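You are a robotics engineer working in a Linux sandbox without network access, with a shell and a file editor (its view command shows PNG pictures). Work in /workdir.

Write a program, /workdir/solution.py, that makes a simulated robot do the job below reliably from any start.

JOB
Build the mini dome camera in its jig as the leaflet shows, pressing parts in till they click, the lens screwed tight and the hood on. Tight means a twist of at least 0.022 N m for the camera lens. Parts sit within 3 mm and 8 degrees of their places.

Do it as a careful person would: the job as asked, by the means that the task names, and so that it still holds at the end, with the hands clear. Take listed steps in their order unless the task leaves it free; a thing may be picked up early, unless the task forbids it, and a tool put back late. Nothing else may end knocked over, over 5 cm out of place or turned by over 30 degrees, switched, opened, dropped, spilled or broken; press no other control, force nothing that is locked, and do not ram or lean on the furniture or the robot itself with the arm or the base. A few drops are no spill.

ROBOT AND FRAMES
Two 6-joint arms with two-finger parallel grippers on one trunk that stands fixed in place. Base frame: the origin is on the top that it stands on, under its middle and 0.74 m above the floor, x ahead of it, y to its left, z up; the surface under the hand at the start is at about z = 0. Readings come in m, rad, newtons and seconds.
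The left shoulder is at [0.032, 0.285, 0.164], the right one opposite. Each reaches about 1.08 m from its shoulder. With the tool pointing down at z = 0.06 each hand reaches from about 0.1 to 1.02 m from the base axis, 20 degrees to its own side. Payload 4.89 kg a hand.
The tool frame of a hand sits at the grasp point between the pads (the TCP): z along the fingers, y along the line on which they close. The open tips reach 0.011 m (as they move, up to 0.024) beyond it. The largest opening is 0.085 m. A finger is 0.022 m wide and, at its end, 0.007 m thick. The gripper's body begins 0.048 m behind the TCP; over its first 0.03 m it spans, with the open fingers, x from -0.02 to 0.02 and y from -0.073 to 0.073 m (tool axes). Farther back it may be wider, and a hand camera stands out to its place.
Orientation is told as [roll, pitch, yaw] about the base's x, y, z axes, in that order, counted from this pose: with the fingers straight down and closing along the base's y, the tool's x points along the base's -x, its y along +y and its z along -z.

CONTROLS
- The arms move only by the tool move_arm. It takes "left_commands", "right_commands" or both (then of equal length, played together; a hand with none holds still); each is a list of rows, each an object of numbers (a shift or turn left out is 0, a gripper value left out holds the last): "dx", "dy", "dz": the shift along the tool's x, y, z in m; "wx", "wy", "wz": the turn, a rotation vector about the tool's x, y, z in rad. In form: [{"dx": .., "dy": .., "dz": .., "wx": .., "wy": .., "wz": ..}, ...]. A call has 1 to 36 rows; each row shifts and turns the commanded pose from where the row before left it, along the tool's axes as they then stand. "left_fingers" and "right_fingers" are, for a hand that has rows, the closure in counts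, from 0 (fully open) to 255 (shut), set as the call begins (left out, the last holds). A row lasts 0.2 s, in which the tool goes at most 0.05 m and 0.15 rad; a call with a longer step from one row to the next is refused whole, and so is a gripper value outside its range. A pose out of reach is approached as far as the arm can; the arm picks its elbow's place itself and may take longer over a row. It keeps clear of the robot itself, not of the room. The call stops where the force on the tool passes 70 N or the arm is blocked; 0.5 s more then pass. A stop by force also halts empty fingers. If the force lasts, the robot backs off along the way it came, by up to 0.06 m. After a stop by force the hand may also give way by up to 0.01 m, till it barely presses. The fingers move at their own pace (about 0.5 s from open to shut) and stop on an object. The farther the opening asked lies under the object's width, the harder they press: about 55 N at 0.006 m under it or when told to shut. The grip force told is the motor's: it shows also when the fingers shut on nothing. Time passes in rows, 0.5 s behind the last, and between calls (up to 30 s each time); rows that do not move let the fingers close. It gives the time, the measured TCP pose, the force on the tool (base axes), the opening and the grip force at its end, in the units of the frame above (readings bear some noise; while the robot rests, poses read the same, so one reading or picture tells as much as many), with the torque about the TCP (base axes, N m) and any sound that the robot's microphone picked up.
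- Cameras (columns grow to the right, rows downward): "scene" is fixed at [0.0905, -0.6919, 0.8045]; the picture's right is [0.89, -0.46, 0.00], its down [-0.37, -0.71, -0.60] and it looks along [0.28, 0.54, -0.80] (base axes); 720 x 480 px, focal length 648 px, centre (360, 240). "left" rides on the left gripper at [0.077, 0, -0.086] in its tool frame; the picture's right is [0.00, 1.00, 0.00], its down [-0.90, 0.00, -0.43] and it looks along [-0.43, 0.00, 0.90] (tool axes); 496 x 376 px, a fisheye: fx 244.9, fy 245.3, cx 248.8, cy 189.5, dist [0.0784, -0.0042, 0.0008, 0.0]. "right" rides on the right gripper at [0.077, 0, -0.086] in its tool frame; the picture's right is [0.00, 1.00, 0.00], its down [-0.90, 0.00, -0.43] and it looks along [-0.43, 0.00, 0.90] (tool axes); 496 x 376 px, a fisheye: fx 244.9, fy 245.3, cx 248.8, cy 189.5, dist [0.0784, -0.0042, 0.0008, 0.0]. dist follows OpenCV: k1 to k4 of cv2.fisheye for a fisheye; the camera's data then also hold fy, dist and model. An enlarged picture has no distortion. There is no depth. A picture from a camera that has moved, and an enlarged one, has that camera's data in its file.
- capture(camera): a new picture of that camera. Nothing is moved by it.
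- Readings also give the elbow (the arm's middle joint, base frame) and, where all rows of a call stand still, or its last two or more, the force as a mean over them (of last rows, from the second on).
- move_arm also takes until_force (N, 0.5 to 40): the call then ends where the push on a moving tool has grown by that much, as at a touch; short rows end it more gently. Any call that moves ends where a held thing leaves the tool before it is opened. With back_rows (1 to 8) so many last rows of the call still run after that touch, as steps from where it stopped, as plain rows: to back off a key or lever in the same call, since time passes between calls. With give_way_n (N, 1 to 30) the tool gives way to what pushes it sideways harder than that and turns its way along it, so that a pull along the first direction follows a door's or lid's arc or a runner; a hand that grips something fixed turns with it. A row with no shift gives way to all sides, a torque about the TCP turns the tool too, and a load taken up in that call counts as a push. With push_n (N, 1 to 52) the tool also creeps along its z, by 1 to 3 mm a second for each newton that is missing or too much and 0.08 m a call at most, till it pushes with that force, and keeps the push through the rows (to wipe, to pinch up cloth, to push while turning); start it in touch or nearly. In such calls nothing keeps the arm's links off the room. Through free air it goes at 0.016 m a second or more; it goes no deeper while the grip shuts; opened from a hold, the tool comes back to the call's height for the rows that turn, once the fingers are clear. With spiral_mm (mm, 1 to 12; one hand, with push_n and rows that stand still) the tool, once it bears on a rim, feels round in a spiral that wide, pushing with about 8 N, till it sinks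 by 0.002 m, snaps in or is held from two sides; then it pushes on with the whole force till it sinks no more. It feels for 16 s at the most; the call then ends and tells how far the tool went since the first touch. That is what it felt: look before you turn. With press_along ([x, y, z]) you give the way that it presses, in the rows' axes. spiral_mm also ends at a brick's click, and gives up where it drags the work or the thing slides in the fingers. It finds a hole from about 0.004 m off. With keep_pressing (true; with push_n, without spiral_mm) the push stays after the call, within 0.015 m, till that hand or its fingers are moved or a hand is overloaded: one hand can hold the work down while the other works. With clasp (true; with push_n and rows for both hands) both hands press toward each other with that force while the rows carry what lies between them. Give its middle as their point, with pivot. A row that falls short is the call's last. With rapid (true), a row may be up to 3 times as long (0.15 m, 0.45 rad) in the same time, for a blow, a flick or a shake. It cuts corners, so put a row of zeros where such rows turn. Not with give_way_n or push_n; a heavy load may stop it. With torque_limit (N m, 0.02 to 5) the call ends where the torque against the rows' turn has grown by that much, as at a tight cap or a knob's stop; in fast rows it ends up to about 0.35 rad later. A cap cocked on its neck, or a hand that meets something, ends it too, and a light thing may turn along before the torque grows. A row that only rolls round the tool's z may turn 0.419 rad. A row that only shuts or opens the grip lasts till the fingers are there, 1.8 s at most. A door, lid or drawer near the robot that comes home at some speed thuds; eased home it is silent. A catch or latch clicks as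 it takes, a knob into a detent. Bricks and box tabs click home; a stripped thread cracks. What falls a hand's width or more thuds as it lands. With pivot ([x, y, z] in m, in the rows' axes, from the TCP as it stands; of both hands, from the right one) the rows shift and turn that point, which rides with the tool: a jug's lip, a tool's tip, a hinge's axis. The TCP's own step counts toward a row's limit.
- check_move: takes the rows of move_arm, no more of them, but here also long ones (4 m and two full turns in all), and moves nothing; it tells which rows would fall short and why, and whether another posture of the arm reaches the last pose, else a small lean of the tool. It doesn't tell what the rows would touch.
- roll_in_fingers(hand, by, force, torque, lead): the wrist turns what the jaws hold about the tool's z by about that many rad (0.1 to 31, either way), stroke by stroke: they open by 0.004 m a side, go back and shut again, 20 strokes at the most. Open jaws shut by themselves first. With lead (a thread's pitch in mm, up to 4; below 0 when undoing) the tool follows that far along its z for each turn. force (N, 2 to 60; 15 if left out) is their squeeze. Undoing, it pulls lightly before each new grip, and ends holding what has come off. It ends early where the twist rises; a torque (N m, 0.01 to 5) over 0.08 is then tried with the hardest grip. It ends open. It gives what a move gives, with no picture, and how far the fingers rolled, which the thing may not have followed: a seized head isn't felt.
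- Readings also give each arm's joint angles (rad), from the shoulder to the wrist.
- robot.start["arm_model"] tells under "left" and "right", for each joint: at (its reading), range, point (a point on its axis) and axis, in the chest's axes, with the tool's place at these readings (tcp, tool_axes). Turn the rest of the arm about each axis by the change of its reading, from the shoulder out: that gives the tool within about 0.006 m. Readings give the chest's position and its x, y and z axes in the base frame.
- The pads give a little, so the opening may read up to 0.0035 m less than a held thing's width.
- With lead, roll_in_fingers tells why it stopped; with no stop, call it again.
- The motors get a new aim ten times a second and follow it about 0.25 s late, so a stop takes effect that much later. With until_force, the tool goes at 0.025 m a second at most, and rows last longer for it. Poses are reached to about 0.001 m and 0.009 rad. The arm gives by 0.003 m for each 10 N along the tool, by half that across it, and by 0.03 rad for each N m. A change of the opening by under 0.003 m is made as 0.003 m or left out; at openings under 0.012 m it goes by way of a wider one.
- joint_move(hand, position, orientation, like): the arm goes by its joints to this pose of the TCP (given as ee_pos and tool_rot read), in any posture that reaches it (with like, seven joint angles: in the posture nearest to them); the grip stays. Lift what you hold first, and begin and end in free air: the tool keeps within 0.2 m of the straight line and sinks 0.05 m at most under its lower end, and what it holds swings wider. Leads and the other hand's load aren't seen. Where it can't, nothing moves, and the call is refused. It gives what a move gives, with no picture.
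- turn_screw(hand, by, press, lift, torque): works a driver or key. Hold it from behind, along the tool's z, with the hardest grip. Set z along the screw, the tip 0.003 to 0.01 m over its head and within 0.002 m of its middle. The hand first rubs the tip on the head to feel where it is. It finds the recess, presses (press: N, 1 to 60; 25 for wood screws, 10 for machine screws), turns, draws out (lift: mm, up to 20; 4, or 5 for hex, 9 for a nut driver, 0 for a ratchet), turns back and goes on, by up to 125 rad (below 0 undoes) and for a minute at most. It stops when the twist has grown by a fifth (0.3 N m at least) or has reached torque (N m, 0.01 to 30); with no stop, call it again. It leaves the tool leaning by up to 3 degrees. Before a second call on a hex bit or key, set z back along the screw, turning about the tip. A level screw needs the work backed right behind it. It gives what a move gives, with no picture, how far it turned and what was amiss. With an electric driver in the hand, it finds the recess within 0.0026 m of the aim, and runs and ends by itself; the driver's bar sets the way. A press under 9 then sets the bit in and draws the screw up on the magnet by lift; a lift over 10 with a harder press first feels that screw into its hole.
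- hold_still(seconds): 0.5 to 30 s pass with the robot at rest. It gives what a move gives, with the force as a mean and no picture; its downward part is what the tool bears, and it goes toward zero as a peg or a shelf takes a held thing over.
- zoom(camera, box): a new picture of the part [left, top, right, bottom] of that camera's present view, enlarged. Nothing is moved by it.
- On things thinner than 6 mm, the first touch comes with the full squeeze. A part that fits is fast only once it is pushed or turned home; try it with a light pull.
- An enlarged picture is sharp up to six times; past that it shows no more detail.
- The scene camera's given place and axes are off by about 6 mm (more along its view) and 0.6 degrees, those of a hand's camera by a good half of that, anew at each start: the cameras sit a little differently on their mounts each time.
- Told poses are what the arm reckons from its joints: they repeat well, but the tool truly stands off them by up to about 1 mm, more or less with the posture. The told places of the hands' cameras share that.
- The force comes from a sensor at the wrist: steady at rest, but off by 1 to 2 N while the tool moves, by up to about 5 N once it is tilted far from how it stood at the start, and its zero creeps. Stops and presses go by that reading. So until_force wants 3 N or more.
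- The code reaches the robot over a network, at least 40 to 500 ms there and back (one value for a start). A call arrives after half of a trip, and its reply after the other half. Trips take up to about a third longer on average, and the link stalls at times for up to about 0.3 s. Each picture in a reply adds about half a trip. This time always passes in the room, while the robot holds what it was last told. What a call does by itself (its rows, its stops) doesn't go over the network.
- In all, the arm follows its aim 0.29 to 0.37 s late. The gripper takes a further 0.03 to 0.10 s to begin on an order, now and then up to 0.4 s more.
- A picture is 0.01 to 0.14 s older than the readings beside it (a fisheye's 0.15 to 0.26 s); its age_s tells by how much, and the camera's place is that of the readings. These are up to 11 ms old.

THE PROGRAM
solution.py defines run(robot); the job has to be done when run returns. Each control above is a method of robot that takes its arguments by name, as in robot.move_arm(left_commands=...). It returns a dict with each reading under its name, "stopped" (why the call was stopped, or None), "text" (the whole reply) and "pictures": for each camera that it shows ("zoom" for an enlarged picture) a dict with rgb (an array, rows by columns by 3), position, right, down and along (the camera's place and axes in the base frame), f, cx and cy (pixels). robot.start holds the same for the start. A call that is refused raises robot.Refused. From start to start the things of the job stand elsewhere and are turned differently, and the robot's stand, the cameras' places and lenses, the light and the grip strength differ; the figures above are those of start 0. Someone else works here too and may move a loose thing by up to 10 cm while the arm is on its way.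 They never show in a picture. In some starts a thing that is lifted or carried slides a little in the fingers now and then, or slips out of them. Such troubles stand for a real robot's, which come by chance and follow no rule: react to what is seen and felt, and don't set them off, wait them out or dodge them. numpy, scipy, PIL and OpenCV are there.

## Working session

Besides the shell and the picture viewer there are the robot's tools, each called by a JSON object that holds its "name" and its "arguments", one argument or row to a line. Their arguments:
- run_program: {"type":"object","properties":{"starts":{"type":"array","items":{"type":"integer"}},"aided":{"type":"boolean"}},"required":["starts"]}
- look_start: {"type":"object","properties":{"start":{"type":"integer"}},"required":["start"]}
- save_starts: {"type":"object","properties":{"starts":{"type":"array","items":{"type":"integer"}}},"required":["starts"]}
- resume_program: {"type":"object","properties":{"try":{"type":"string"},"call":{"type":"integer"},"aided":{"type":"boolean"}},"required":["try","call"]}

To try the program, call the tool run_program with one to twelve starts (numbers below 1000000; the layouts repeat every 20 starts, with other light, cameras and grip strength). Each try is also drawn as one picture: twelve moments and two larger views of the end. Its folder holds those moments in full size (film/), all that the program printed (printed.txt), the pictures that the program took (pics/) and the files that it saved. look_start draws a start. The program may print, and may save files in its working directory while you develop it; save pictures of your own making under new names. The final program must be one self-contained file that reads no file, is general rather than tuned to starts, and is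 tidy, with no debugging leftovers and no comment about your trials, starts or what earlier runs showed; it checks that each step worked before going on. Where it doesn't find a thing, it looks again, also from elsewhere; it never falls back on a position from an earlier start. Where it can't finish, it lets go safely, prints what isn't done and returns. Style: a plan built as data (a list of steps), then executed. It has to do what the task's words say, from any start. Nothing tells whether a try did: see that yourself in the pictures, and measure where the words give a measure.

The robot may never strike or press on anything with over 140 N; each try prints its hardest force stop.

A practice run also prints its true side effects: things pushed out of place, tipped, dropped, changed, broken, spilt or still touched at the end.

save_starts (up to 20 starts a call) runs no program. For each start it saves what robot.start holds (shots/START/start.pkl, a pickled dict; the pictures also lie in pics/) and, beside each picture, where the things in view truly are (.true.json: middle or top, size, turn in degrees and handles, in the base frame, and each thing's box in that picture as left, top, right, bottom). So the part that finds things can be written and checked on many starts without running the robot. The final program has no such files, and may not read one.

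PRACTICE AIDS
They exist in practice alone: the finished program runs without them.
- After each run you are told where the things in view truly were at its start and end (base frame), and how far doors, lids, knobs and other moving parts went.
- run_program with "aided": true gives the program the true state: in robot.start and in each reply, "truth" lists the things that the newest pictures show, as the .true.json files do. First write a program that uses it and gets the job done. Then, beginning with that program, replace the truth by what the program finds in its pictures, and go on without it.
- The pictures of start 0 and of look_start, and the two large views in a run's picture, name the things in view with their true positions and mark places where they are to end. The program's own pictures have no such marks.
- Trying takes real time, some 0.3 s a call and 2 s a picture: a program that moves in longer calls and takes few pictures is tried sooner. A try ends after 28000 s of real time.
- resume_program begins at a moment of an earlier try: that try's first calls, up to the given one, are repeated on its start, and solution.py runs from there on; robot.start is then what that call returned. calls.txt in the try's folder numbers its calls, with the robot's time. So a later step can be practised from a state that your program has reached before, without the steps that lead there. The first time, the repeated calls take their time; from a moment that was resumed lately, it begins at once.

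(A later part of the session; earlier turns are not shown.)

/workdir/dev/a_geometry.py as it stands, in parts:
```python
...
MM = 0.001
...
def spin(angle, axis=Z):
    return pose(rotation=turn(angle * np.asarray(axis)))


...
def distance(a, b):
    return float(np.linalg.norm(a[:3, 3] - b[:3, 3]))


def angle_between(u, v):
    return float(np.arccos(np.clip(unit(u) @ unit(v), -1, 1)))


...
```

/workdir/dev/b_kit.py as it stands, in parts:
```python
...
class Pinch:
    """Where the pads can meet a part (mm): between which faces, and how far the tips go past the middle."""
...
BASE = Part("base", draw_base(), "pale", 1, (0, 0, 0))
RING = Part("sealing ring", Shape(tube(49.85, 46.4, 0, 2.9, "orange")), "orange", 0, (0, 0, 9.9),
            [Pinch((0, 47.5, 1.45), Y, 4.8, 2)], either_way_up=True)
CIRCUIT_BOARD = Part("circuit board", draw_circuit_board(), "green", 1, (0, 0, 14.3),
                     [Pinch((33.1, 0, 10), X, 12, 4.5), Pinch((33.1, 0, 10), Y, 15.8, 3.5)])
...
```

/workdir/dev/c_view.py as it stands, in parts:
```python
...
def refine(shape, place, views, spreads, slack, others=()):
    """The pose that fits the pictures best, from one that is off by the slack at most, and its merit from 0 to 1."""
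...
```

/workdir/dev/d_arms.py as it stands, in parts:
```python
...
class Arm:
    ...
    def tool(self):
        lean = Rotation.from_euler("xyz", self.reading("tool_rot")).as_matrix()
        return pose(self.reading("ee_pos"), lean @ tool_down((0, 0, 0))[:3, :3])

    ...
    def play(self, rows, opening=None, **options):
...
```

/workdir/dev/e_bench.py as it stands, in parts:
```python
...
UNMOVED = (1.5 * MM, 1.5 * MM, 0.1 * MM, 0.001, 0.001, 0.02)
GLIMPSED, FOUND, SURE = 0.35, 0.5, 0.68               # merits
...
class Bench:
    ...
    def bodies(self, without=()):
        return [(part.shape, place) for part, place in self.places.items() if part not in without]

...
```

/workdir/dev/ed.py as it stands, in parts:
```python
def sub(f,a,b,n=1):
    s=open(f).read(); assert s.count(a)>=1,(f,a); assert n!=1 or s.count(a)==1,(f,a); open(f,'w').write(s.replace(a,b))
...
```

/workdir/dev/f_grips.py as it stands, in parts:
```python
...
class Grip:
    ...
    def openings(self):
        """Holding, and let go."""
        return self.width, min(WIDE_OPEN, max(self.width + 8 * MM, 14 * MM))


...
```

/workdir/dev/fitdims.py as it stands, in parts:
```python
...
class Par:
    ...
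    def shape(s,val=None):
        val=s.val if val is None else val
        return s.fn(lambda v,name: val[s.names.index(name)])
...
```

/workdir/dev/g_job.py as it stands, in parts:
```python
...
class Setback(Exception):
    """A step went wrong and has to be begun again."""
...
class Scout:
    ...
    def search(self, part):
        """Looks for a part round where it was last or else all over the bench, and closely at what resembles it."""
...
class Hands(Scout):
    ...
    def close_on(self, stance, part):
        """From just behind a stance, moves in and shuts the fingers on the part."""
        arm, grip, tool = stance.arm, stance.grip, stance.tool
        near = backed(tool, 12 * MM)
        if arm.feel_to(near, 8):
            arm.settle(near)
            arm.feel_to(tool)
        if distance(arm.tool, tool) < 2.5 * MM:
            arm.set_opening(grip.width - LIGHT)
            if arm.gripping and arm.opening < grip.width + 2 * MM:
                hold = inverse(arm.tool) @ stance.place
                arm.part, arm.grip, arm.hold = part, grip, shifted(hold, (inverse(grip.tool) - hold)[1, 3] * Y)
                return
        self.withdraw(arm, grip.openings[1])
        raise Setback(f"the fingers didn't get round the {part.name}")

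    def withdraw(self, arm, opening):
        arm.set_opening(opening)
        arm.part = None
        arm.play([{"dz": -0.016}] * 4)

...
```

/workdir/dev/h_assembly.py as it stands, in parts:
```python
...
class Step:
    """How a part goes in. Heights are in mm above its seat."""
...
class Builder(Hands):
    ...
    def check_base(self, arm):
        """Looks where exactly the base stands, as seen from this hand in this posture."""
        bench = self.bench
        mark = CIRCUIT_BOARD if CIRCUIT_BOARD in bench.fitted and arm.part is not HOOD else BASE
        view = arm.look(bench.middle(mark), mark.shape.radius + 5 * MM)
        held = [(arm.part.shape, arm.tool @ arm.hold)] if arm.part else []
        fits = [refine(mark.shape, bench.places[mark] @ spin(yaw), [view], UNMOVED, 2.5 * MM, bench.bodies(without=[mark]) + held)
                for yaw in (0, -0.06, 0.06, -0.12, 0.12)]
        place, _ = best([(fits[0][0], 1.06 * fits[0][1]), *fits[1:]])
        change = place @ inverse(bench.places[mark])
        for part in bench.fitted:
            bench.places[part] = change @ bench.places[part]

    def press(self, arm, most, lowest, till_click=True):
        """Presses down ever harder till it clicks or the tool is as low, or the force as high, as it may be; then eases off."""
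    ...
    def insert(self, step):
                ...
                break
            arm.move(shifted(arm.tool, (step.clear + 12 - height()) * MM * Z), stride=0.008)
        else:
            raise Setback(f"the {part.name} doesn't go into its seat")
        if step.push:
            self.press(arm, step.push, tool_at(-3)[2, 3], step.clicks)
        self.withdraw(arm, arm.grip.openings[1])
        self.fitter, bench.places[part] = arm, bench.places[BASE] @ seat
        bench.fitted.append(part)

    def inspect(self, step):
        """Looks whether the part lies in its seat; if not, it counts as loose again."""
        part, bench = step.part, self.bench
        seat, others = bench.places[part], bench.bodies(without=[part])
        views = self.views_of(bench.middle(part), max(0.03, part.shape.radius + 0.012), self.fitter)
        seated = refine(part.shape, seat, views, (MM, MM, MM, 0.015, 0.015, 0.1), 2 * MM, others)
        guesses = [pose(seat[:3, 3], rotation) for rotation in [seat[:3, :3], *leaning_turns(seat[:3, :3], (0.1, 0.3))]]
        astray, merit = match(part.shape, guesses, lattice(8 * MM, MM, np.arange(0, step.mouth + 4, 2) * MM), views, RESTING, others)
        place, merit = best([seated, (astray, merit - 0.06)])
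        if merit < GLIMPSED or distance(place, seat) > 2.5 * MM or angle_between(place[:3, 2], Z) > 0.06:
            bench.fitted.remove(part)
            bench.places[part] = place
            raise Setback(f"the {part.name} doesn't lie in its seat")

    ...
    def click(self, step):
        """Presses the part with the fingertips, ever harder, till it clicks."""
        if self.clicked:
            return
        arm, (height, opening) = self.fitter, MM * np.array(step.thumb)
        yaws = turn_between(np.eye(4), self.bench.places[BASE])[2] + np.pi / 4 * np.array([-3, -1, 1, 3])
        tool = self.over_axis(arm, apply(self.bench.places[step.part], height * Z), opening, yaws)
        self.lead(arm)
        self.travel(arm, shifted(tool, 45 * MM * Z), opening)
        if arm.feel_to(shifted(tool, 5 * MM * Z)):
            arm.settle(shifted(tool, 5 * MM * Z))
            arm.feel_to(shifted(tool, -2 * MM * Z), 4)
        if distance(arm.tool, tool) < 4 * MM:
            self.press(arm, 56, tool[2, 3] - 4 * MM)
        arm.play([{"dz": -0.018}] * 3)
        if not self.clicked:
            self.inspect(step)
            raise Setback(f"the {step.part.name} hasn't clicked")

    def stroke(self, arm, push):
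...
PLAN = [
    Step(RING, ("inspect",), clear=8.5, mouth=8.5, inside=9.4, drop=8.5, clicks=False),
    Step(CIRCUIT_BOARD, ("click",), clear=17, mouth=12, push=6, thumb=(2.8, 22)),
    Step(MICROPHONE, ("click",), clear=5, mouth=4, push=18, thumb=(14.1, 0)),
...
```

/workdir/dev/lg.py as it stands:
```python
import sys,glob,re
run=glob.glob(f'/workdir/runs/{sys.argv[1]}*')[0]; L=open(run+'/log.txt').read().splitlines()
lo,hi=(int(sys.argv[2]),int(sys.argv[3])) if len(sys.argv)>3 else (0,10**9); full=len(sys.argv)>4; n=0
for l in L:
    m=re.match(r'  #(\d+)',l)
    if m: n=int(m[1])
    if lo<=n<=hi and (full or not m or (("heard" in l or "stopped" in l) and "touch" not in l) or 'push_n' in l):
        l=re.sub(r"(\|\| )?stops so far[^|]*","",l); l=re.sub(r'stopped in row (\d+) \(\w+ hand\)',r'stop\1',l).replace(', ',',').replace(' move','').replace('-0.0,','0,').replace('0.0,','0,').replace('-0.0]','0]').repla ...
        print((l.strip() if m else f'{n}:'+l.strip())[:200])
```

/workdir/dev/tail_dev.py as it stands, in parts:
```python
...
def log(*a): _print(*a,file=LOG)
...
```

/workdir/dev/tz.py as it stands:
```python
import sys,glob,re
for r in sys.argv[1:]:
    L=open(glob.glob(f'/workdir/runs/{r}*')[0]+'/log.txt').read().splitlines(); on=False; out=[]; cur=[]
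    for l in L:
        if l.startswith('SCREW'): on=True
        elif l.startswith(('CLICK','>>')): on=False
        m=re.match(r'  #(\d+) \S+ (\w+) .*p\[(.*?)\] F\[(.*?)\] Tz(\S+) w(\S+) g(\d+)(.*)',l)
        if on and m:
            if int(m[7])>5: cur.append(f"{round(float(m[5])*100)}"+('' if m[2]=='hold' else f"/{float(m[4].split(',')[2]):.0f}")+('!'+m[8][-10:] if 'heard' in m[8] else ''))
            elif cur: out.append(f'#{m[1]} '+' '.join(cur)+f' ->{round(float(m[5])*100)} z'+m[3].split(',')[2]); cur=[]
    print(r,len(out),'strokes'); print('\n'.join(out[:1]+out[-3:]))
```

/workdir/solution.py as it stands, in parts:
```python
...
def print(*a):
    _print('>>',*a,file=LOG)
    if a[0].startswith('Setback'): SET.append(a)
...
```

```bash
cd /workdir; for r in 211 236; do grep -B13 -A7 "didn't get round" runs/029_start$r/log.txt | grep -v look | sed 's/, /,/g; s/ move//' | cut -c1-135; echo; done; grep -B7 -A22 "hood slipped" runs/029_start236/log.txt | grep -v -E "look|fingers=0" | sed 's/, /,/g; s/ move//' | cut -c1-150
```

```text
  #254 600s r 17 fingers=0 p[242.7,-305.5,133.7] F[-0.4,-0.3,-0.1] Tz0.01 w85.1 g0 
  #256 606s r 23 fingers=0 p[250.7,-326.3,133.3] F[-0.7,-0.7,0.1] Tz-0.02 w85.1 g0 
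   fit eyeball ([222.7,-325.0,22.2],[0.01,0.0,1.0]) 0.63 truth ([223.0,-325.0,22.0],139.0,0)
   fit liner ([229.4,-337.9,34.0],[-0.97,-0.25,0.01]) 0.19 truth ([267.0,-242.0,22.0],-7.0,0)
TAKE eyeball right w38 c0.0 tilt30
  #258 616s r 20 fingers=118 p[261.1,-357.3,115.1] F[-1.2,-1.3,0.4] Tz-0.12 w45.1 g0 
   take match eyeball [0.3,-0.0,-0.0] [-0.0,0.0,-0.1] 0.62
  #260 620s r 21 until_force=8 p[240.5,-339.8,66.0] F[-0.9,-1.4,0.3] Tz-0.1 w45.1 g0 
  #261 622s r 3 fingers=118 p[240.4,-339.8,66.0] F[-0.9,-1.5,0.4] Tz-0.1 w45.1 g0 
  #262 624s r 4  p[263.5,-360.2,121.8] F[-1.2,-1.2,0.1] Tz-0.12 w45.1 g0 
>> Setback: the fingers didn't get round the eyeball.
CHECKPOINT eyeball 262
INSERT eyeball
IDENTIFY eyeball
  #263 626s r 9 fingers=0 p[243.4,-305.1,133.6] F[-0.7,-0.9,0.1] Tz0.0 w85.1 g0 
  #265 632s r 23 fingers=0 p[251.2,-324.7,133.5] F[-0.7,-0.6,-0.2] Tz-0.03 w85.1 g0 

   fit power module ([385.1,-68.0,11.3],[0.24,0.97,0.01]) 0.78 truth ([385.0,-68.0,11.0],94.0,90)
TAKE power module right w18 c0.9 tilt0
  #243 610s r 7 fingers=177 p[382.1,-81.7,118.3] F[-0.2,-0.7,-0.9] Tz0.02 w26.5 g0 
   take match power module [0.1,0.2,-0.0] [-0.0,0.0,-0.1] 0.82
  #245 615s r 21 until_force=8 p[382.0,-81.7,46.0] F[-0.4,0.2,-0.4] Tz0.02 w26.5 g0 
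  #246 618s r 9 until_force=8 p[382.0,-81.9,45.1] F[-0.5,0.2,-1.5] Tz0.01 w26.5 g0 
  #247 620s r 9 until_force=8 p[381.6,-81.9,44.8] F[0.2,-0.1,-0.7] Tz0.03 w26.5 g0 
  #248 622s r 5 until_force=6 p[381.7,-82.1,33.5] F[-0.2,-0.6,-0.5] Tz0.03 w26.5 g0 
  #249 624s r 3 fingers=211 p[381.7,-82.1,33.5] F[-0.2,-0.5,-0.6] Tz0.03 w14.5 g0 
  #250 626s r 3 fingers=177 p[381.7,-82.1,33.5] F[-0.3,-0.5,-0.6] Tz0.04 w26.5 g0 
  #251 627s r 4  p[381.1,-82.2,97.5] F[-1.0,-0.1,-0.5] Tz0.02 w26.5 g0 
>> Setback: the fingers didn't get round the power module.
CHECKPOINT power module 251
INSERT power module
IDENTIFY power module
  #252 631s r 12 fingers=0 p[365.1,-48.1,122.4] F[0.3,-0.9,-0.6] Tz0.03 w84.8 g0 
  #254 634s r 12 fingers=0 p[405.0,-87.8,122.7] F[-2.1,0.0,-1.1] Tz-0.01 w84.8 g0 

  #815 1724s l 21 until_force=8 p[440.0,30.2,79.3] F[0.4,0.3,0.3] Tz0.05 w67.5 g0 
  #816 1726s l 9 until_force=8 p[440.6,30.0,80.1] F[-0.3,-0.1,-0.3] Tz0.03 w67.5 g0 
  #817 1729s l 9 until_force=8 p[440.1,31.1,79.9] F[0.2,0.4,-0.3] Tz0.04 w67.5 g0 
  #818 1732s l 9 until_force=8 p[441.0,30.1,80.0] F[-0.6,0.1,0.2] Tz0.05 w67.5 g0 
  #819 1734s l 6 until_force=6 p[440.3,31.1,68.1] F[-0.1,0.0,0.6] Tz0.06 w67.5 g0 
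  #820 1736s l 3 fingers=88 p[440.9,30.5,68.5] F[-0.1,0.7,0.3] Tz0.06 w59.2 g17 
  #821 1738s l 8  p[440.9,30.3,108.2] F[0.1,0.0,-0.2] Tz0.04 w55.3 g0 || stopped in row 8 (left hand): the held thing left the tool
>> Setback: the hood slipped out of the fingers.
CHECKPOINT hood 821
INSERT hood
SEARCH hood
  #822 1743s l 21  p[499.9,360.4,599.3] F[-0.8,0.1,-0.4] Tz0.03 w55.3 g0 
IDENTIFY hood
   fit hood ([440.9,46.7,47.2],[0.0,0.0,1.0]) 0.8 truth ([441.0,47.0,47.0],-91.0,0)
TAKE hood left w59 c0.0 tilt0
  #831 1770s r 21  p[501.4,-359.3,600.3] F[-0.6,0.6,-0.5] Tz-0.01 w85.3 g0 
  #832 1775s l 20 fingers=54 p[440.2,47.5,153.3] F[0.7,0.6,0.4] Tz0.06 w67.3 g0 
   take match hood [-0.0,-0.2,0.0] [0.0,-0.0,0.0] 0.83
  #834 1780s l 21 until_force=8 p[440.2,46.4,79.8] F[0.1,0.9,0.3] Tz0.06 w67.3 g0 
  #835 1783s l 9 until_force=8 p[441.0,46.0,79.4] F[0.0,0.3,0.3] Tz0.03 w67.3 g0 
  #836 1785s l 9 until_force=8 p[441.2,46.3,79.5] F[0.4,0.1,0.2] Tz0.04 w67.3 g0 
```

```bash
cd /workdir; python3 dev/lg.py 029_start211 266 280 f | grep -v look | cut -c1-150;  python3 dev/lg.py 029_start236 205 330 | grep -v look | cut -c1-130; grep -h "^TAKE\|^HAND" runs/029*/log.txt | grep -v "tilt0" | sort | uniq -c
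```

```text
266:fit eyeball ([222.8,-325.1,22.1],[0.01,0.01,1.0]) 0.59 truth ([223.0,-325.0,22.0],139.0,0)
266:fit liner ([229.9,-337.4,34.8],[-0.97,-0.24,-0.01]) 0.2 truth ([267.0,-242.0,22.0],-7.0,0)
266:TAKE eyeball right w47 c0.5 tilt30
#267 640s r 10 fingers=91 p[255.1,-287.0,116.5] F[-0.2,-0.9,0.1] Tz-0.01 w55.2 g0
268:take match eyeball [0,-0.1,0] [0,0,-0.1] 0.63
#269 645s r 21 until_force=8 p[232.3,-313.8,51.4] F[-0.4,-1.0,0.1] Tz-0.01 w55.2 g0
#270 648s r 9 until_force=8 p[232.0,-314.0,51.9] F[-0.3,-0.6,0.1] Tz-0.01 w55.2 g0
#271 651s r 9 until_force=8 p[232.3,-315.0,52.5] F[-0.4,-0.8,-0.1] Tz-0.04 w55.2 g0
#272 653s r 9 until_force=8 p[232.1,-314.3,52.3] F[-0.2,-0.3,-0.3] Tz0.0 w55.2 g0
#273 655s r 5 until_force=6 p[227.7,-318.3,42.4] F[-0.4,-0.5,0.3] Tz0.01 w55.2 g0
#274 657s r 3 fingers=125 p[228.2,-318.7,42.5] F[-0.2,-0.8,0.3] Tz0.01 w46.9 g19
#275 659s r 7  p[228.2,-318.7,82.1] F[0,-1.0,-0.4] Tz-0.04 w46.9 g19
275:SET_DOWN
#276 662s r 14  p[382.7,-400.3,57.8] F[-0.6,-1.3,-0.1] Tz-0.09 w46.9 g19
#277 664s r 7 until_force=4 p[383.5,-399.4,42.2] F[-1.2,-1.6,1.1] Tz-0.09 w46.9 g19 || stop6: touch
#278 666s r 3 fingers=91 p[383.5,-399.4,42.1] F[-0.7,-1.4,0.4] Tz-0.1 w54.8 g0
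#279 668s r 4  p[415.5,-399.1,97.6] F[-1.4,-1.5,-0.2] Tz-0.1 w54.8 g0
279:IDENTIFY eyeball
#280 671s r 12 fingers=0 p[354.9,-379.2,133.9] F[0.2,0.8,1.0] Tz-0.03 w84.7 g0
207:check_hold refine speaker [-0.2,0.5,0] [0.1,-0.5,0] 0.74
207:check_hold match speaker [-0.4,0.4,0.2] [0.1,-0.8,0] 0.74
208:check_base [-0.1,0,0] [0,0,0.2]
#217 541s l 3  p[296.2,63.4,55.3] F[-3.0,0.1,11.0] Tz0.03 w11.5 g20 || heard: snap
220:CLICK speaker
220:TRUE speaker ([296.0,63.0,30],-78.0,0) base ([303.0,30,24.0],-90,0)
220:>> The speaker is in.
220:CHECKPOINT power module 220
220:INSERT power module
220:IDENTIFY power module
224:fit power module ([373.3,397.0,8.0],[-0.97,0.21,-0.12]) 0.73 truth ([373.0,397.0,8.0],90,96)
224:TAKE power module left w17 c2.7 tilt13
226:take match power module [-0.1,0.2,0] [0,0,0] 0.86
233:SET_DOWN
237:IDENTIFY power module
242:fit power module ([385.1,-68.0,11.3],[0.24,0.97,0.01]) 0.78 truth ([385.0,-68.0,11.0],94.0,90)
242:TAKE power module right w18 c0.9 tilt0
244:take match power module [0.1,0.2,0] [0,0,-0.1] 0.82
251:>> Setback: the fingers didn't get round the power module.
251:CHECKPOINT power module 251
251:INSERT power module
251:IDENTIFY power module
255:fit power module ([379.2,-65.9,16.8],[0,0.01,1.0]) 0.07 truth ([442.0,-146.0,11.0],82.0,90)
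255:SEARCH power module
259:IDENTIFY power module
263:fit power module ([442.5,-146.3,11.4],[0.37,0.93,0.01]) 0.74 truth ([442.0,-146.0,11.0],82.0,90)
263:TAKE power module right w17 c1.5 tilt0
265:take match power module [0,0,0] [0,0,-0.3] 0.85
272:SET_DOWN
276:IDENTIFY power module
280:fit power module ([385.0,-68.4,11.0],[-0.14,0.99,-0.01]) 0.84 truth ([385.0,-68.0,11.0],116.0,90)
280:TAKE power module right w18 c0.9 tilt0
282:take match power module [0.1,-0.1,0] [0,0,0] 0.81
289:HAND_OVER right w18 c0.9 tilt45 left w6 c0.0 tilt45
292:check_hold refine power module [-0.7,-0.2,0.3] [0.1,0.5,-0.1] 0.42
292:check_hold match power module [-1.4,-0.2,1.4] [0.1,3.4,-0.3] 0.59
293:hand_over refine power module [-0.2,0,-0.2] [0.3,-0.2,0] 0.81
305:check_hold refine power module [-0.3,-0.5,0.1] [-0.1,0.2,0] 0.42
305:check_hold match power module [-0.3,-0.4,0.3] [-0.4,2.3,0.1] 0.47
306:check_base [-0.3,-0.5,0] [0,0,-0.2]
#312 776s l 5 push_n=10 spiral_mm=3 p[293.2,-5.1,58.8] F[0.8,1.3,1.1] Tz0.01 w6.0 g42 || the left tool went since the first touch:
#316 781s l 3  p[293.9,-4.8,57.3] F[0.9,3.5,13.4] Tz0.02 w6.0 g41 || heard: snap
320:CLICK power module
320:TRUE power module ([294.0,-4.0,32.0],-92.0,0) base ([302.0,29.0,24.0],-91.0,0)
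320:>> The power module is in.
320:CHECKPOINT pan ring 320
320:INSERT pan ring
320:IDENTIFY pan ring
325:fit pan ring ([360.4,-336.0,22.3],[0,-0.28,0.96]) 0.75 truth ([360,-336.0,22.0],176.0,16)
325:TAKE pan ring right w46 c0.0 tilt17
327:take match pan ring [-0.1,-0.1,0] [0,0,0] 0.75
      3 HAND_OVER left w18 c0.9 tilt45 right w6 c0.0 tilt45
      5 HAND_OVER left w8 c0.9 tilt45 right w8 c0.0 tilt45
      1 HAND_OVER right w18 c0.9 tilt45 left w6 c0.0 tilt45
      1 HAND_OVER right w47 c1.7 tilt42 left w38 c0.0 tilt42
      1 TAKE circuit board left w12 c0.0 tilt8
      1 TAKE circuit board right w12 c0.0 tilt7
      3 TAKE circuit board right w16 c0.5 tilt7
      1 TAKE eyeball right w38 c0.0 tilt30
      1 TAKE eyeball right w38 c0.0 tilt7
      1 TAKE eyeball right w47 c0.5 tilt30
      1 TAKE eyeball right w47 c1.7 tilt45
      1 TAKE liner right w54 c0.0 tilt30
      1 TAKE pan ring right w46 c0.0 tilt14
      1 TAKE pan ring right w46 c0.0 tilt17
      1 TAKE pan ring right w46 c0.0 tilt30
      1 TAKE power module left w17 c2.7 tilt13
```

```bash
cd /workdir/dev; cat ed.py; python3 - <<'E'
from ed import *
f='h_assembly.py'
sub(f,'''        fits = [refine(mark.shape, bench.places[mark] @ spin(yaw), [view], UNMOVED, 2.5 * MM, bench.bodies(without=[mark]) + held)
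                for yaw in (0, -0.06, 0.06, -0.12, 0.12)]''','''        fits = [refine(mark.shape, bench.places[mark] @ spin(yaw), [view], UNMOVED, 2.5 * MM, bench.bodies(without=[mark]) + held)
                for yaw in ([0] if mark is BASE else [0, -0.06, 0.06, -0.12, 0.12])]''')
sub(f,'''        if merit < GLIMPSED or distance(place, seat) > 2.5 * MM or angle_between(place[:3, 2], Z) > 0.06:
''','''        lean = angle_between(place[:3, 2], Z)
        rise = (place - seat)[2, 3] + lean * part.shape.radius
        if merit < GLIMPSED or distance(place, seat) > 2.5 * MM or lean > 0.06 or rise > 2.9 * MM:
''')
sub(f,'''        """Presses the part with the fingertips, ever harder, till it clicks."""
        if self.clicked:
            return
        arm, (height, opening) = self.fitter, MM * np.array(step.thumb)
''','''        """Presses the part home till it clicks, or else has twice borne the whole force and shows in its seat."""
        for _ in range(2):
            if not self.clicked:
                pressed = self.thumb(step)
                if not self.clicked:
                    self.inspect(step)
                    if not pressed:
                        raise Setback(f"the fingertips didn't get onto the {step.part.name}")

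    def thumb(self, step):
        """Presses on the part with the fingertips; tells whether they met it at the height that is due."""
        arm, (height, opening) = self.fitter, MM * np.array(step.thumb)
''')
sub(f,'''        if distance(arm.tool, tool) < 4 * MM:
            self.press(arm, 56, tool[2, 3] - 4 * MM)
        arm.play([{"dz": -0.018}] * 3)
        if not self.clicked:
            self.inspect(step)
            raise Setback(f"the {step.part.name} hasn't clicked")
''','''        met = distance(arm.tool, tool) < 3 * MM
        if met:
            self.press(arm, 52, tool[2, 3] - 4 * MM)
        arm.play([{"dz": -0.018}] * 3)
        return met
''')
sub(f,'inside=9.4, drop=8.5','inside=12, drop=8.5')
sub(f,'Step(CIRCUIT_BOARD, ("click",), clear=17, mouth=12, push=6, thumb=(2.8, 22))','Step(CIRCUIT_BOARD, ("inspect", "click"), clear=17, mouth=12, push=6, thumb=(1.9, 22))')
sub(f,'''        bench.fitted.append(part)

''','''        bench.fitted.append(part)
        for each in self.arms:
            each.blocked.clear()

''')
sub('b_kit.py','[Pinch((0, 47.5, 1.45), Y, 4.8, 2)], either','[Pinch((0, 47.5, 1.45), Y, 4.8, 2), Pinch((0, 47.5, 1.45), Y, 4.8, 0.9)], either')
sub('g_job.py','''                return
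        self.withdraw(arm, grip.openings[1])''','''                return
        else:
            arm.blocked.append(tool)
        self.withdraw(arm, grip.openings[1])''')
E
cat a_geometry.py | head -120
```

```text
def sub(f,a,b,n=1):
    s=open(f).read(); assert s.count(a)>=1,(f,a); assert n!=1 or s.count(a)==1,(f,a); open(f,'w').write(s.replace(a,b))
def between(f,a,b,new):
    s=open(f).read(); i=s.index(a); j=s.index(b,i); open(f,'w').write(s[:i]+new+s[j:])
"""Builds the mini dome camera in its jig, as its leaflet shows."""
from copy import copy
from dataclasses import dataclass
from functools import cache, cached_property
from itertools import cycle, product

import cv2
import numpy as np
from numpy.lib.stride_tricks import sliding_window_view
from scipy.optimize import least_squares
from scipy.spatial import ConvexHull, cKDTree
from scipy.spatial.transform import Rotation

MM = 0.001
X, Y, Z = np.eye(3)


# ---------------------------------------------------------------- poses (4 x 4 matrices)

def turn(vector):
    return Rotation.from_rotvec(vector).as_matrix()


def pose(position=(0, 0, 0), rotation=np.eye(3)):
    result = np.eye(4)
    result[:3, :3], result[:3, 3] = rotation, position
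    return result


def spin(angle, axis=Z):
    return pose(rotation=turn(angle * np.asarray(axis)))


def inverse(a):
    return pose(-a[:3, :3].T @ a[:3, 3], a[:3, :3].T)


def apply(a, points):
    return np.asarray(points) @ a[:3, :3].T + a[:3, 3]


def unit(v):
    return v / (np.linalg.norm(v, axis=-1, keepdims=True) + 1e-12)


def turn_between(a, b):
    """The rotation vector, in base axes, that turns pose a into pose b."""
    return Rotation.from_matrix(b[:3, :3] @ a[:3, :3].T).as_rotvec()


def distance(a, b):
    return float(np.linalg.norm(a[:3, 3] - b[:3, 3]))


def angle_between(u, v):
    return float(np.arccos(np.clip(unit(u) @ unit(v), -1, 1)))


def shortest_turn(u, v):
    """The rotation matrix that takes direction u to direction v the shortest way."""
    axis = np.cross(u, v)
    if np.linalg.norm(axis) < 1e-9:
        axis = np.cross(u, X if abs(u[0]) < 0.9 else Y)
    return turn(unit(axis) * angle_between(u, v))


def nudged(a, step):
    """Pose a, shifted by step[:3] and turned about its own origin by step[3:], in base axes."""
    return pose(a[:3, 3] + step[:3], turn(step[3:]) @ a[:3, :3])


def shifted(a, offset):
    return pose(a[:3, 3] + offset, a[:3, :3])


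# ---------------------------------------------------------------- shapes (drawn in mm)

def circle(radius, z, at=(0, 0), count=48):
    angles = np.arange(count) * 2 * np.pi / count
    return np.stack([at[0] + radius * np.cos(angles), at[1] + radius * np.sin(angles), np.full(count, z)], 1)


def rectangle(length, width, z, at=(0, 0)):
    corners = np.array([[1, 1], [-1, 1], [-1, -1], [1, -1]]) * [length / 2, width / 2] + at
    return np.c_[corners, np.full(4, z)]


def loft(loops, paint, place=np.eye(4)):
    """A solid skinned over loops that run up its outside; paint names one colour, or one a band."""
    paints = [paint] * len(loops) if isinstance(paint, str) else paint
    return apply(place, np.array(loops, float)) * MM, paints


def lathe(profile, paint, at=(0, 0), count=48, place=np.eye(4)):
    return loft([circle(r, z, at, count) for r, z in profile], paint, place)


def block(length, width, low, high, paint, at=(0, 0), place=np.eye(4)):
    sizes = [(0, 0, low), (length, width, low), (length, width, high), (0, 0, high)]
    return loft([rectangle(*size, at) for size in sizes], paint, place)


def rod(radius, low, high, paint, at=(0, 0), count=24, place=np.eye(4)):
    return lathe([(0, low), (radius, low), (radius, high), (0, high)], paint, at, count, place)


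def tube(outer, inner, low, high, paint, at=(0, 0), count=48):
    return lathe([(inner, low), (outer, low), (outer, high), (inner, high)], paint, at, count)


def frame(outer, inner, low, high, paint, at=(0, 0)):
    sizes = [(*inner, low), (*outer, low), (*outer, high), (*inner, high)]
    return loft([rectangle(*size, at) for size in sizes], paint)


class Shape:
    """Solids as four-sided faces, with the edges between them and a cloud of surface points."""

    def __init__(self, *solids):
        quads, paints, edges, sides = [], [], [], []
```

```bash
cd /workdir; python3 dev/tz.py 029_start236 029_start210 029_start211 029_start218 | cut -c1-400; for r in 236 210 211 218; do grep -E "TRUE (lamp|lens|liner|hood)" runs/029_start$r/log.txt | sed 's/, /,/g' | cut -c9-100 | tr '\n' ';'; echo; done; grep -A8 SQUARE runs/029_start218/log.txt | sed 's/, /,/g' | cut -c1-110
```

```text
029_start236 14 strokes
#528 2/-0 2 2 3 2 0/-1 0/-0 1/0 1/-2 3/-1 2/-1 2/0 1/-0 3/-1 2/-1 ->3 z 104.9
#744 3/0 3 2 2 4 2/4 1/5 2/6 3/7 0/6 2/5 2/6 2/6 -1/7 1/4 ->1 z 104.2
#762 1/-0 1 1 1 2 3/4 2/7 0/4 1/6 -1/7 1/6 0/3 0/7 -2/6 -2/6 ->-1 z 104.4
#778 -2/-1 -1 -1 0 0 3/4 0/4 2/7 2/7 4/4 3/6 2/7 3/6 ->0 z 104.0
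029_start210 14 strokes
#476 1/1 1 1 1 1 0/1 2/0 0/1 1/1 1/1 2/2 1/1 1/1 2/2 1/1 ->-1 z 105.5
#691 -1/2 -1 -2 -1 -1 -1/7 1/6 0/11 0/8 0/7 -1/6 0/10 0/6 -1/6 -1/10 0/10 ->-1 z 104.1
#711 -1/1 -1 0 -1 -2 0/8 2/7 1/7 -1/8 -1/7 -2/6 -2/10 -1/10 0/6 0/7 -2/9 0/7 ->-1 z 104.8
#725 -1/2 -1 -1 -1 -1 1/7 0/7 2/6 2/9 4/10 3/6 ->0 z 104.9
029_start211 14 strokes
#436 -1/0 -1 0 -1 -2 -1/1 -1/1 1/1 -1/0 1/1 -1/0 0/0 0/1 0/0 2/0 0/1 -1/0 ->0 z 105.7
#645 -1/-0 -1 -1 -1 -1 -1/5 -1/5 0/8 0/5 -1/8 1/5 -1/8 0/7 -1/8 -3/9 0/4 ->1 z 103.8
#663 0/0 0 0 -1 -1 -2/5 0/7 -1/8 -1/5 0/7 -1/8 0/8 0/8 1/5 1/8 ->0 z 104.1
#681 -1/-0 -1 -2 -1 0 -1/3 -1/8 1/6 0/8 1/8 3/5 1/7 2/7 4/8 3/8 ->0 z 103.8
029_start218 14 strokes
#476 -1/0 -1 0 -1 0 2/1 0/0 1/0 -2/0 1/1 2/0 1/1 1/0 -1/1 -1/1 1/0 0/0 ->-1 z 104.1
#683 -2/0 -2 -2 -2 -2 -2/6 -2/6 -3/6 -3/9 -1/6 -1/9 0/5 -2/8 -1/8 -2/5 -1/8 ->-2 z 104.2
#702 -3/0 -3 -3 -2 -3 -1/6 -2/6 -2/6 -3/9 -1/8 -2/6 -2/8 0/5 -1/8 -2/8 -2/8 ->-3 z 103.9
#716 -1/1 -1 -2 -2 -2 -2/6 -2/6 2/7 1/9 2/6 3/8 ->-1 z 104.2
lamp ring ([295.0,31.0,72.0],180.0,0) base ([302.0,31.0,24.0],-89.0,0);lens ([296.0,30.0,82.0],162.0,0) base ([303.0,30.0,24.0],-90.0,0);liner ([295.0,31.0,54.0],-2.0,0) base ([303.0,30.0,24.0],-90.0,0);hood ([296.0,30.0,60.0],-97.0,0) base ([303.0,30.0,24.0],-90.0,0);
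lamp ring ([244.0,-120.0,72.0],-58.0,0) base ([252.0,-120.0,24.0],-91.0,0);lens ([245.0,-119.0,82.0],-162.0,0) base ([252.0,-119.0,24.0],-91.0,0);liner ([245.0,-119.0,54.0],-161.0,0) base ([252.0,-119.0,24.0],-91.0,0);hood ([245.0,-120.0,60.0],-99.0,0) base ([252.0,-120.0,24.0],-90.0,0);
lamp ring ([245.0,-120.0,72.0],-59.0,0) base ([253.0,-120.0,24.0],-91.0,0);lens ([246.0,-120.0,82.0],47.0,0) base ([253.0,-120.0,24.0],-96.0,0);liner ([246.0,-120.0,54.0],28.0,0) base ([253.0,-120.0,24.0],-96.0,0);hood ([245.0,-119.0,60.0],-97.0,0) base ([252.0,-119.0,24.0],-91.0,0);
lamp ring ([245.0,-119.0,72.0],-63.0,0) base ([253.0,-120.0,24.0],-92.0,0);lens ([246.0,-119.0,82.0],109.0,0) base ([253.0,-119.0,24.0],-92.0,0);liner ([245.0,-120.0,54.0],-7.0,0) base ([253.0,-119.0,24.0],-92.0,0);hood ([245.0,-120.0,60.0],79.0,0) base ([252.0,-120.0,24.0],-92.0,0);
SQUARE_UP hood
  #778 1568s move r 9 fingers=159 p[313.2,-119.2,54.2] F[-0.1,0.1,0.7] Tz-0.02 w32.3 g0 || stops so far: 2,the
  #779 1570s move r 8 until_force=6 p[314.6,-120.5,33.8] F[-0.2,0.3,0.8] Tz0.01 w32.3 g0 || stops so far: 2,th
  #780 1572s move r 3 fingers=189 p[314.6,-120.5,33.8] F[-0.2,0.5,0.7] Tz-0.02 w22.4 g0 || stops so far: 2,the
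  #781 1574s move r 3 fingers=207 p[314.6,-120.5,33.8] F[-0.1,0.3,0.9] Tz-0.01 w16.5 g0 || stops so far: 2,the
  #782 1575s move r 3 fingers=225 p[314.6,-120.5,33.8] F[-0.1,0.3,0.8] Tz-0.01 w10.3 g0 || stops so far: 2,the
  #783 1577s move r 3 fingers=159 p[314.6,-120.5,33.7] F[-0.2,0.3,0.8] Tz0.0 w32.3 g0 || stops so far: 2,the h
  #784 1579s move r 4  p[315.2,-119.6,97.7] F[-0.2,0.1,0.2] Tz-0.05 w32.3 g0 || stops so far: 2,the hardest at
   TRUE hood ([245.0,-120.0,60.0],79.0,0) base ([252.0,-120.0,24.0],-92.0,0)
```

```bash
cd /workdir; python3 dev/lg.py 029_start236 760 780 f | cut -c1-130; sed -n 770,772p runs/029_start236/calls.txt | cut -c1-200
cat > dev/x_lens.py <<'E'
import numpy as np
def run(robot):
    out=open('x.txt','w',buffering=1); side='left'
    def state(tag,r):
        ts=[robot.hold_still(seconds=0.5) for _ in range(6)]
        c=robot.capture(camera=side)
        t={x['name']:x for x in c['truth']}
        print(tag,'Tz',r[side+'_ft_torque'][2],'rest %.3f'%np.mean([x[side+'_ft_torque'][2] for x in ts]),'F',ts[-1][side+'_contact_force'],'yaw %.1f'%np.degrees(r[side+'_tool_rot'][2]),[t.get(n,{}).get('yaw') for n in('camera lens','image sensor','camera eyeball','pan ring','round circuit board','mini dome base')],[l for l in r['text'].splitlines() if 'heard' in l],file=out)
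        return ts[-1]
    r=state('start',robot.start)
    for i in range(22):
        dz=0.00028*(7-r[side+'_contact_force'][2])
        r=state(i,robot.move_arm(**{side+'_commands':[{'wz':0.045,'dz':dz},{'dz':0},{'dz':0}]}))
    state('open',robot.move_arm(**{side+'_commands':[{'dz':0}]*3,side+'_fingers':180}))
E
cp dev/x_lens.py solution.py
```

```text
#760 1611s r 3  p[295.2,30.4,104.3] F[0,-0.7,5.8] Tz-0.02 w16.8 g21
#761 1612s r 3  p[295.2,30.6,104.4] F[-0.3,0.1,6.5] Tz-0.02 w16.8 g21
#762 1614s r 3 fingers=180 p[295.2,30.5,104.4] F[-1.0,-0.7,-0.6] Tz-0.01 w24.8 g0
#763 1618s r 13  p[295.3,30.2,104.1] F[-0.9,-0.6,-0.6] Tz0.01 w24.8 g0
#764 1619s r 3 until_force=6 p[295.3,30.1,103.9] F[-0.7,-1.2,-1.5] Tz0.0 w24.8 g0
#765 1621s r 3 fingers=211 p[295.4,29.9,104.1] F[0.5,-0.8,-1.2] Tz-0.02 w16.8 g16
#766 1622s hold r 0 seconds=0.5 p[295.3,29.9,104.1] F[0.4,-0.9,-1.1] Tz-0.01 w16.8 g17
#767 1623s hold r 0 seconds=0.5 p[295.3,29.9,104.1] F[0.3,-1.1,-1.0] Tz-0.01 w16.8 g16
#768 1624s hold r 0 seconds=0.5 p[295.3,29.9,104.1] F[0.1,-1.0,-1.1] Tz0.0 w16.8 g17
#769 1626s hold r 0 seconds=0.5 p[295.3,29.9,104.1] F[0.3,-1.3,-1.0] Tz0.0 w16.8 g17
#770 1627s r 3  p[295.3,29.9,104.0] F[-1.0,-1.2,3.7] Tz0.03 w16.8 g16
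#771 1628s r 3  p[295.3,30,104.0] F[-0.9,-1.5,4.2] Tz0.0 w16.8 g17
#772 1630s r 3  p[295.3,30.1,104.0] F[-1.2,-2.7,7.1] Tz0.02 w16.8 g17
#773 1631s r 3  p[295.4,30.1,104.0] F[-0.9,-2.4,7.4] Tz0.02 w16.8 g16
#774 1633s r 3  p[295.1,30,104.0] F[1.5,-0.2,4.0] Tz0.04 w16.8 g16
#775 1634s r 3  p[295.3,29.9,104.0] F[-2.1,0.4,6.2] Tz0.03 w16.8 g16
#776 1636s r 3  p[295.3,30.2,104.0] F[-1.2,-2.8,6.7] Tz0.02 w16.8 g17
#777 1637s r 3  p[295.2,29.9,104.0] F[-0.5,1.2,6.2] Tz0.03 w16.8 g16
#778 1639s r 3 fingers=180 p[295.2,29.9,104.0] F[-0.6,-0.3,-0.3] Tz0.0 w24.8 g0
#779 1641s r 4  p[295.2,29.4,165.2] F[-0.8,-0.5,-1.0] Tz0.0 w24.8 g0
779:CLICK lens
779:TRUE lens ([296.0,30,82.0],162.0,0) base ([303.0,30,24.0],-90,0)
779:>> The lens is in.
779:CHECKPOINT liner 779
779:INSERT liner
779:IDENTIFY liner
#780 1644s r 8 fingers=0 p[284.7,-77.4,136.2] F[0.4,-1.0,-1.1] Tz0.02 w85.3 g0
770 1627.1 s move_arm
771 1628.5 s move_arm
772 1630.0 s move_arm
```

```bash
cd /workdir; sed -i "s/side='left'/side='right'/; s/range(22)/range(28)/" dev/x_lens.py; cp dev/x_lens.py solution.py
```

```text
(no output)
```

{"name": "resume_program", "arguments": {
  "try": "029_start236",
  "call": 769,
  "aided": true
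}}

```text
start 236: the program ran to its end; ended at 1893 s after 239 calls; force stops 0; side effects: none; picture: runs/030_start236/film.png
truly, at the start (base frame, m): sealing ring middle [0.42, 0.312, 0.028], turned -91.0 degrees; infrared lamp ring middle [0.4, -0.15, 0.021], turned -90.0 degrees; dome liner middle [0.305, -0.095, 0.022], turned -42.0 degrees; round circuit board middle [0.429, 0.233, 0.023], turned 50.0 degrees; power module middle [0.373, 0.397, 0.008], turned 90.0 degrees; speaker middle [0.311, 0.352, 0.015], turned -70.0 degrees; microphone middle [0.309, 0.296, 0.012], turned 159.0 degrees; pan ring middle [0.36, -0.336, 0.022], turned 175.0 degrees; camera eyeball middle [0.526, -0.261, 0.015], turned -68.0 degrees; image sensor middle [0.476, -0.065, 0.017], turned 101.0 degrees; camera lens middle [0.483, -0.097, 0.016], turned -179.0 degrees; mini dome hood middle [0.44, 0.03, 0.047], turned -90.0 degrees; dome leaflet middle [0.62, 0.03, 0.133], turned -90.0 degrees; dome kit board middle [0.355, 0.03, 0.011], turned -90.0 degrees; teal t-shirt middle [0.371, 0.714, 0.046], its own corners (two of the hem, then the upper outer ends) [[0.414, 0.812, 0.002], [0.395, 0.78, 0.001], [0.331, 0.81, 0.031], [0.346, 0.81, 0.004]], the middle of its top edge [0.35, 0.655, 0.079], 12% lying open; mini dome base middle [0.302, 0.03, 0.024], turned -90.0 degrees
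truly, at the end (base frame, m): sealing ring middle [0.296, 0.031, 0.02], turned -99.0 degrees; infrared lamp ring middle [0.296, 0.031, 0.072], turned 159.0 degrees; dome liner middle [0.305, -0.095, 0.022], turned -42.0 degrees; round circuit board middle [0.296, 0.031, 0.029], turned -93.0 degrees; power module middle [0.294, -0.003, 0.032], turned -93.0 degrees; speaker middle [0.298, 0.064, 0.03], turned -80.0 degrees; microphone middle [0.32, 0.053, 0.031], turned 160.0 degrees; pan ring middle [0.296, 0.031, 0.05], turned -111.0 degrees; camera eyeball middle [0.296, 0.031, 0.055], turned -111.0 degrees; image sensor middle [0.296, 0.031, 0.072], turned 159.0 degrees; camera lens middle [0.296, 0.031, 0.082], turned 129.0 degrees; mini dome hood middle [0.44, 0.03, 0.047], turned -90.0 degrees; mini dome base middle [0.303, 0.031, 0.024], turned -92.0 degrees; dome kit board middle [0.355, 0.03, 0.011], turned -90.0 degrees; dome leaflet middle [0.62, 0.03, 0.133], turned -90.0 degrees
```

```bash
cd /workdir; cat runs/030*/x.txt | sed 's/\.0,/,/g; s/, /,/g' | cut -c1-130
```

```text
start Tz 0.0 rest -0.003 F [0,-1,-1.2] yaw 83.3 [-166,179,-91,-91,-91,-90.0] []
0 Tz 0.01 rest 0.008 F [-0.8,-0.8,3.6] yaw 80.8 [-169,179,-91,-91,-91,-90.0] []
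1 Tz 0.0 rest 0.008 F [-1,-0.6,6.0] yaw 78.2 [-171,179,-91,-91,-91,-90.0] []
2 Tz 0.01 rest 0.013 F [0.3,-1,6.7] yaw 75.5 [-174,179,-91,-91,-91,-90.0] []
3 Tz 0.01 rest 0.008 F [-1.7,-1.6,6.9] yaw 72.9 [-177,179,-91,-91,-91,-90.0] []
4 Tz 0.01 rest 0.012 F [0.1,-0.2,6.0] yaw 70.4 [-179,179,-91,-91,-91,-90.0] []
5 Tz 0.0 rest -0.002 F [-1,-0.8,7.0] yaw 67.9 [178,179,-91,-91,-91,-90.0] []
6 Tz 0.01 rest 0.008 F [-1.7,-2.4,9.7] yaw 65.0 [175,179,-91,-91,-91,-90.0] []
7 Tz 0.02 rest 0.018 F [-0.3,0.3,6.2] yaw 62.6 [173,179,-91,-91,-91,-90.0] []
8 Tz 0.04 rest 0.032 F [-1.2,-2.4,6.8] yaw 60.0 [170,179,-91,-92,-91,-90.0] []
9 Tz 0.03 rest 0.020 F [1.1,-0.4,5.7] yaw 57.4 [168,179,-91,-92,-91,-90.0] []
10 Tz 0.01 rest 0.022 F [0.1,0.1,6.2] yaw 54.9 [165,179,-91,-92,-91,-90.0] []
11 Tz 0.05 rest 0.047 F [-2.8,0.6,6.8] yaw 52.2 [162,179,-92,-92,-91,-90.0] []
12 Tz 0.04 rest 0.027 F [-0.4,-0.5,9.0] yaw 49.6 [160,179,-92,-92,-91,-90.0] []
13 Tz 0.03 rest 0.012 F [0,0.1,6.5] yaw 47.0 [157,178,-92,-92,-91,-90.0] []
14 Tz 0.04 rest 0.022 F [0.2,0.7,6.3] yaw 44.7 [155,178,-92,-92,-91,-90.0] []
15 Tz 0.02 rest 0.002 F [-1.5,-1.2,7.1] yaw 42.0 [152,178,-92,-92,-92,-90.0] []
16 Tz 0.02 rest 0.010 F [1.1,-0.1,6.5] yaw 39.4 [150,178,-92,-92,-92,-90.0] []
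17 Tz 0.07 rest 0.045 F [-0.5,1.5,5.6] yaw 36.9 [147,178,-93,-93,-92,-91.0] []
18 Tz 0.07 rest 0.052 F [-1.5,-1.8,8.7] yaw 34.4 [146,176,-94,-94,-92,-91.0] []
19 Tz 0.04 rest 0.020 F [-0.5,0.8,6.0] yaw 31.9 [144,174,-96,-96,-92,-91.0] []
20 Tz 0.07 rest 0.042 F [0.6,-0.4,6.1] yaw 29.1 [142,172,-98,-98,-92,-91.0] []
21 Tz 0.06 rest 0.023 F [0.7,-0.1,8.5] yaw 26.5 [140,170,-100,-100,-92,-91.0] []
22 Tz 0.07 rest 0.047 F [0.6,0,6.3] yaw 24.0 [138,168,-102,-102,-93,-91.0] []
23 Tz 0.06 rest 0.038 F [-0.1,-0.8,5.9] yaw 21.4 [137,167,-103,-104,-93,-92.0] []
24 Tz 0.06 rest 0.025 F [0.4,-0.1,6.2] yaw 18.8 [135,165,-105,-106,-93,-92.0] []
25 Tz 0.04 rest 0.015 F [-0.2,0.4,8.4] yaw 16.2 [133,163,-107,-107,-93,-92.0] []
26 Tz 0.05 rest 0.023 F [-1.8,-1.3,6.7] yaw 13.6 [131,161,-109,-109,-93,-92.0] []
27 Tz 0.06 rest 0.040 F [0.4,-0.1,5.7] yaw 10.9 [129,159,-111,-111,-93,-92.0] []
open Tz -0.01 rest -0.005 F [0,-0.3,-1.4] yaw 10.9 [129,159,-111,-111,-93,-92.0] []
```

```bash
cd /workdir
cat > dev/tz2.py <<'E'
import sys,glob,re,numpy as np
for run in sorted(sum([glob.glob(f'/workdir/runs/{a}*') for a in sys.argv[1:]],[])):
    on=False; S=[]; prev=''
    for l in open(run+'/log.txt'):
        if l.startswith('SCREW'): on=True
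        elif l.startswith('CLICK'): on=False
        m=re.search(r'#\d+ \d+s (\w+) \w (\d+) (\S*) p.*F\[(.*?)\] Tz(\S+) w([\d.]+)',l)
        if on and m:
            t=float(m[5])
            if m[1]=='hold':
                if prev!='hold': S.append(([],[]))
                S[-1][0].append(t)
            elif S and m[2]=='3' and not m[3]: S[-1][1].append(t)
            prev=m[1]
    if not S: continue
    rows=[]
    for k,(idle,ts) in enumerate(S):
        a=0;tw=0
        for t in ts:
            a+=0.045 if tw>0.9*.022 else .138; tw=t-np.mean(idle); rows.append((k,a,t))
    R=np.array(rows); M=R[(R[:,0]>0)&(R[:,0]<len(S)-1)]
    A=np.c_[np.ones(len(M)),M[:,0]-7,M[:,1]-.7]; c=np.linalg.lstsq(A,M[:,2],rcond=None)[0]
    idle=np.array([np.mean(s[0]) for s in S]); L=R[R[:,0]==len(S)-1]
    res=M[:,2]-A@c
    print(run[-3:],'run-idle %.3f creep/stroke %.4f slope/rad %.3f sigma %.4f'%(c[0]-idle[1:-1].mean(),c[1],c[2],res.std()),'bins',[round(1000*res[(M[:,1]//.29)==b].mean()) for b in range(5)],'total %.2f'%sum(R[R[:,0]==k,1].max() for k in range(len(S))),'last',[(round(a,2),round(1000*(t-c@[1,k-7,a-.7]))) for k,a,t in L.tolist()])
E
python3 dev/tz2.py 028 029 | sed 's/, /,/g'
```

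```text
200 run-idle 0.002 creep/stroke -0.0004 slope/rad -0.001 sigma 0.0066 bins [0,0,0,-1,1] total 18.64 last [(0.14,13),(0.18,3),(0.23,3),(0.27,13),(0.32,3),(0.36,23),(0.41,23),(0.45,23)]
221 run-idle 0.008 creep/stroke -0.0006 slope/rad 0.001 sigma 0.0074 bins [0,-1,2,1,-1] total 18.93 last [(0.14,-9),(0.28,1),(0.41,1),(0.55,11),(0.6,1),(0.74,41),(0.78,31),(0.83,31)]
222 run-idle 0.005 creep/stroke -0.0012 slope/rad -0.003 sigma 0.0076 bins [0,-1,2,0,-1] total 18.67 last [(0.14,-15),(0.28,5),(0.32,6),(0.37,16),(0.41,36),(0.46,16),(0.5,26)]
210 run-idle 0.007 creep/stroke -0.0015 slope/rad -0.002 sigma 0.0086 bins [1,0,-2,1,-1] total 18.79 last [(0.14,16),(0.18,6),(0.32,26),(0.37,26),(0.41,46),(0.46,36)]
211 run-idle 0.003 creep/stroke -0.0003 slope/rad 0.004 sigma 0.0092 bins [-2,3,0,-2,1] total 18.88 last [(0.14,-1),(0.28,-1),(0.41,18),(0.46,8),(0.6,18),(0.64,38),(0.69,17),(0.73,27),(0.78,47),(0.82,37)]
218 run-idle 0.004 creep/stroke -0.0020 slope/rad -0.000 sigma 0.0096 bins [0,-1,0,-1,1] total 18.75 last [(0.14,1),(0.28,1),(0.41,41),(0.46,31),(0.5,41),(0.55,51)]
236 run-idle 0.000 creep/stroke -0.0003 slope/rad 0.002 sigma 0.0131 bins [0,1,-1,-2,1] total 18.64 last [(0.14,22),(0.18,-8),(0.32,12),(0.37,12),(0.41,32),(0.46,22),(0.5,11),(0.55,21)]
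```

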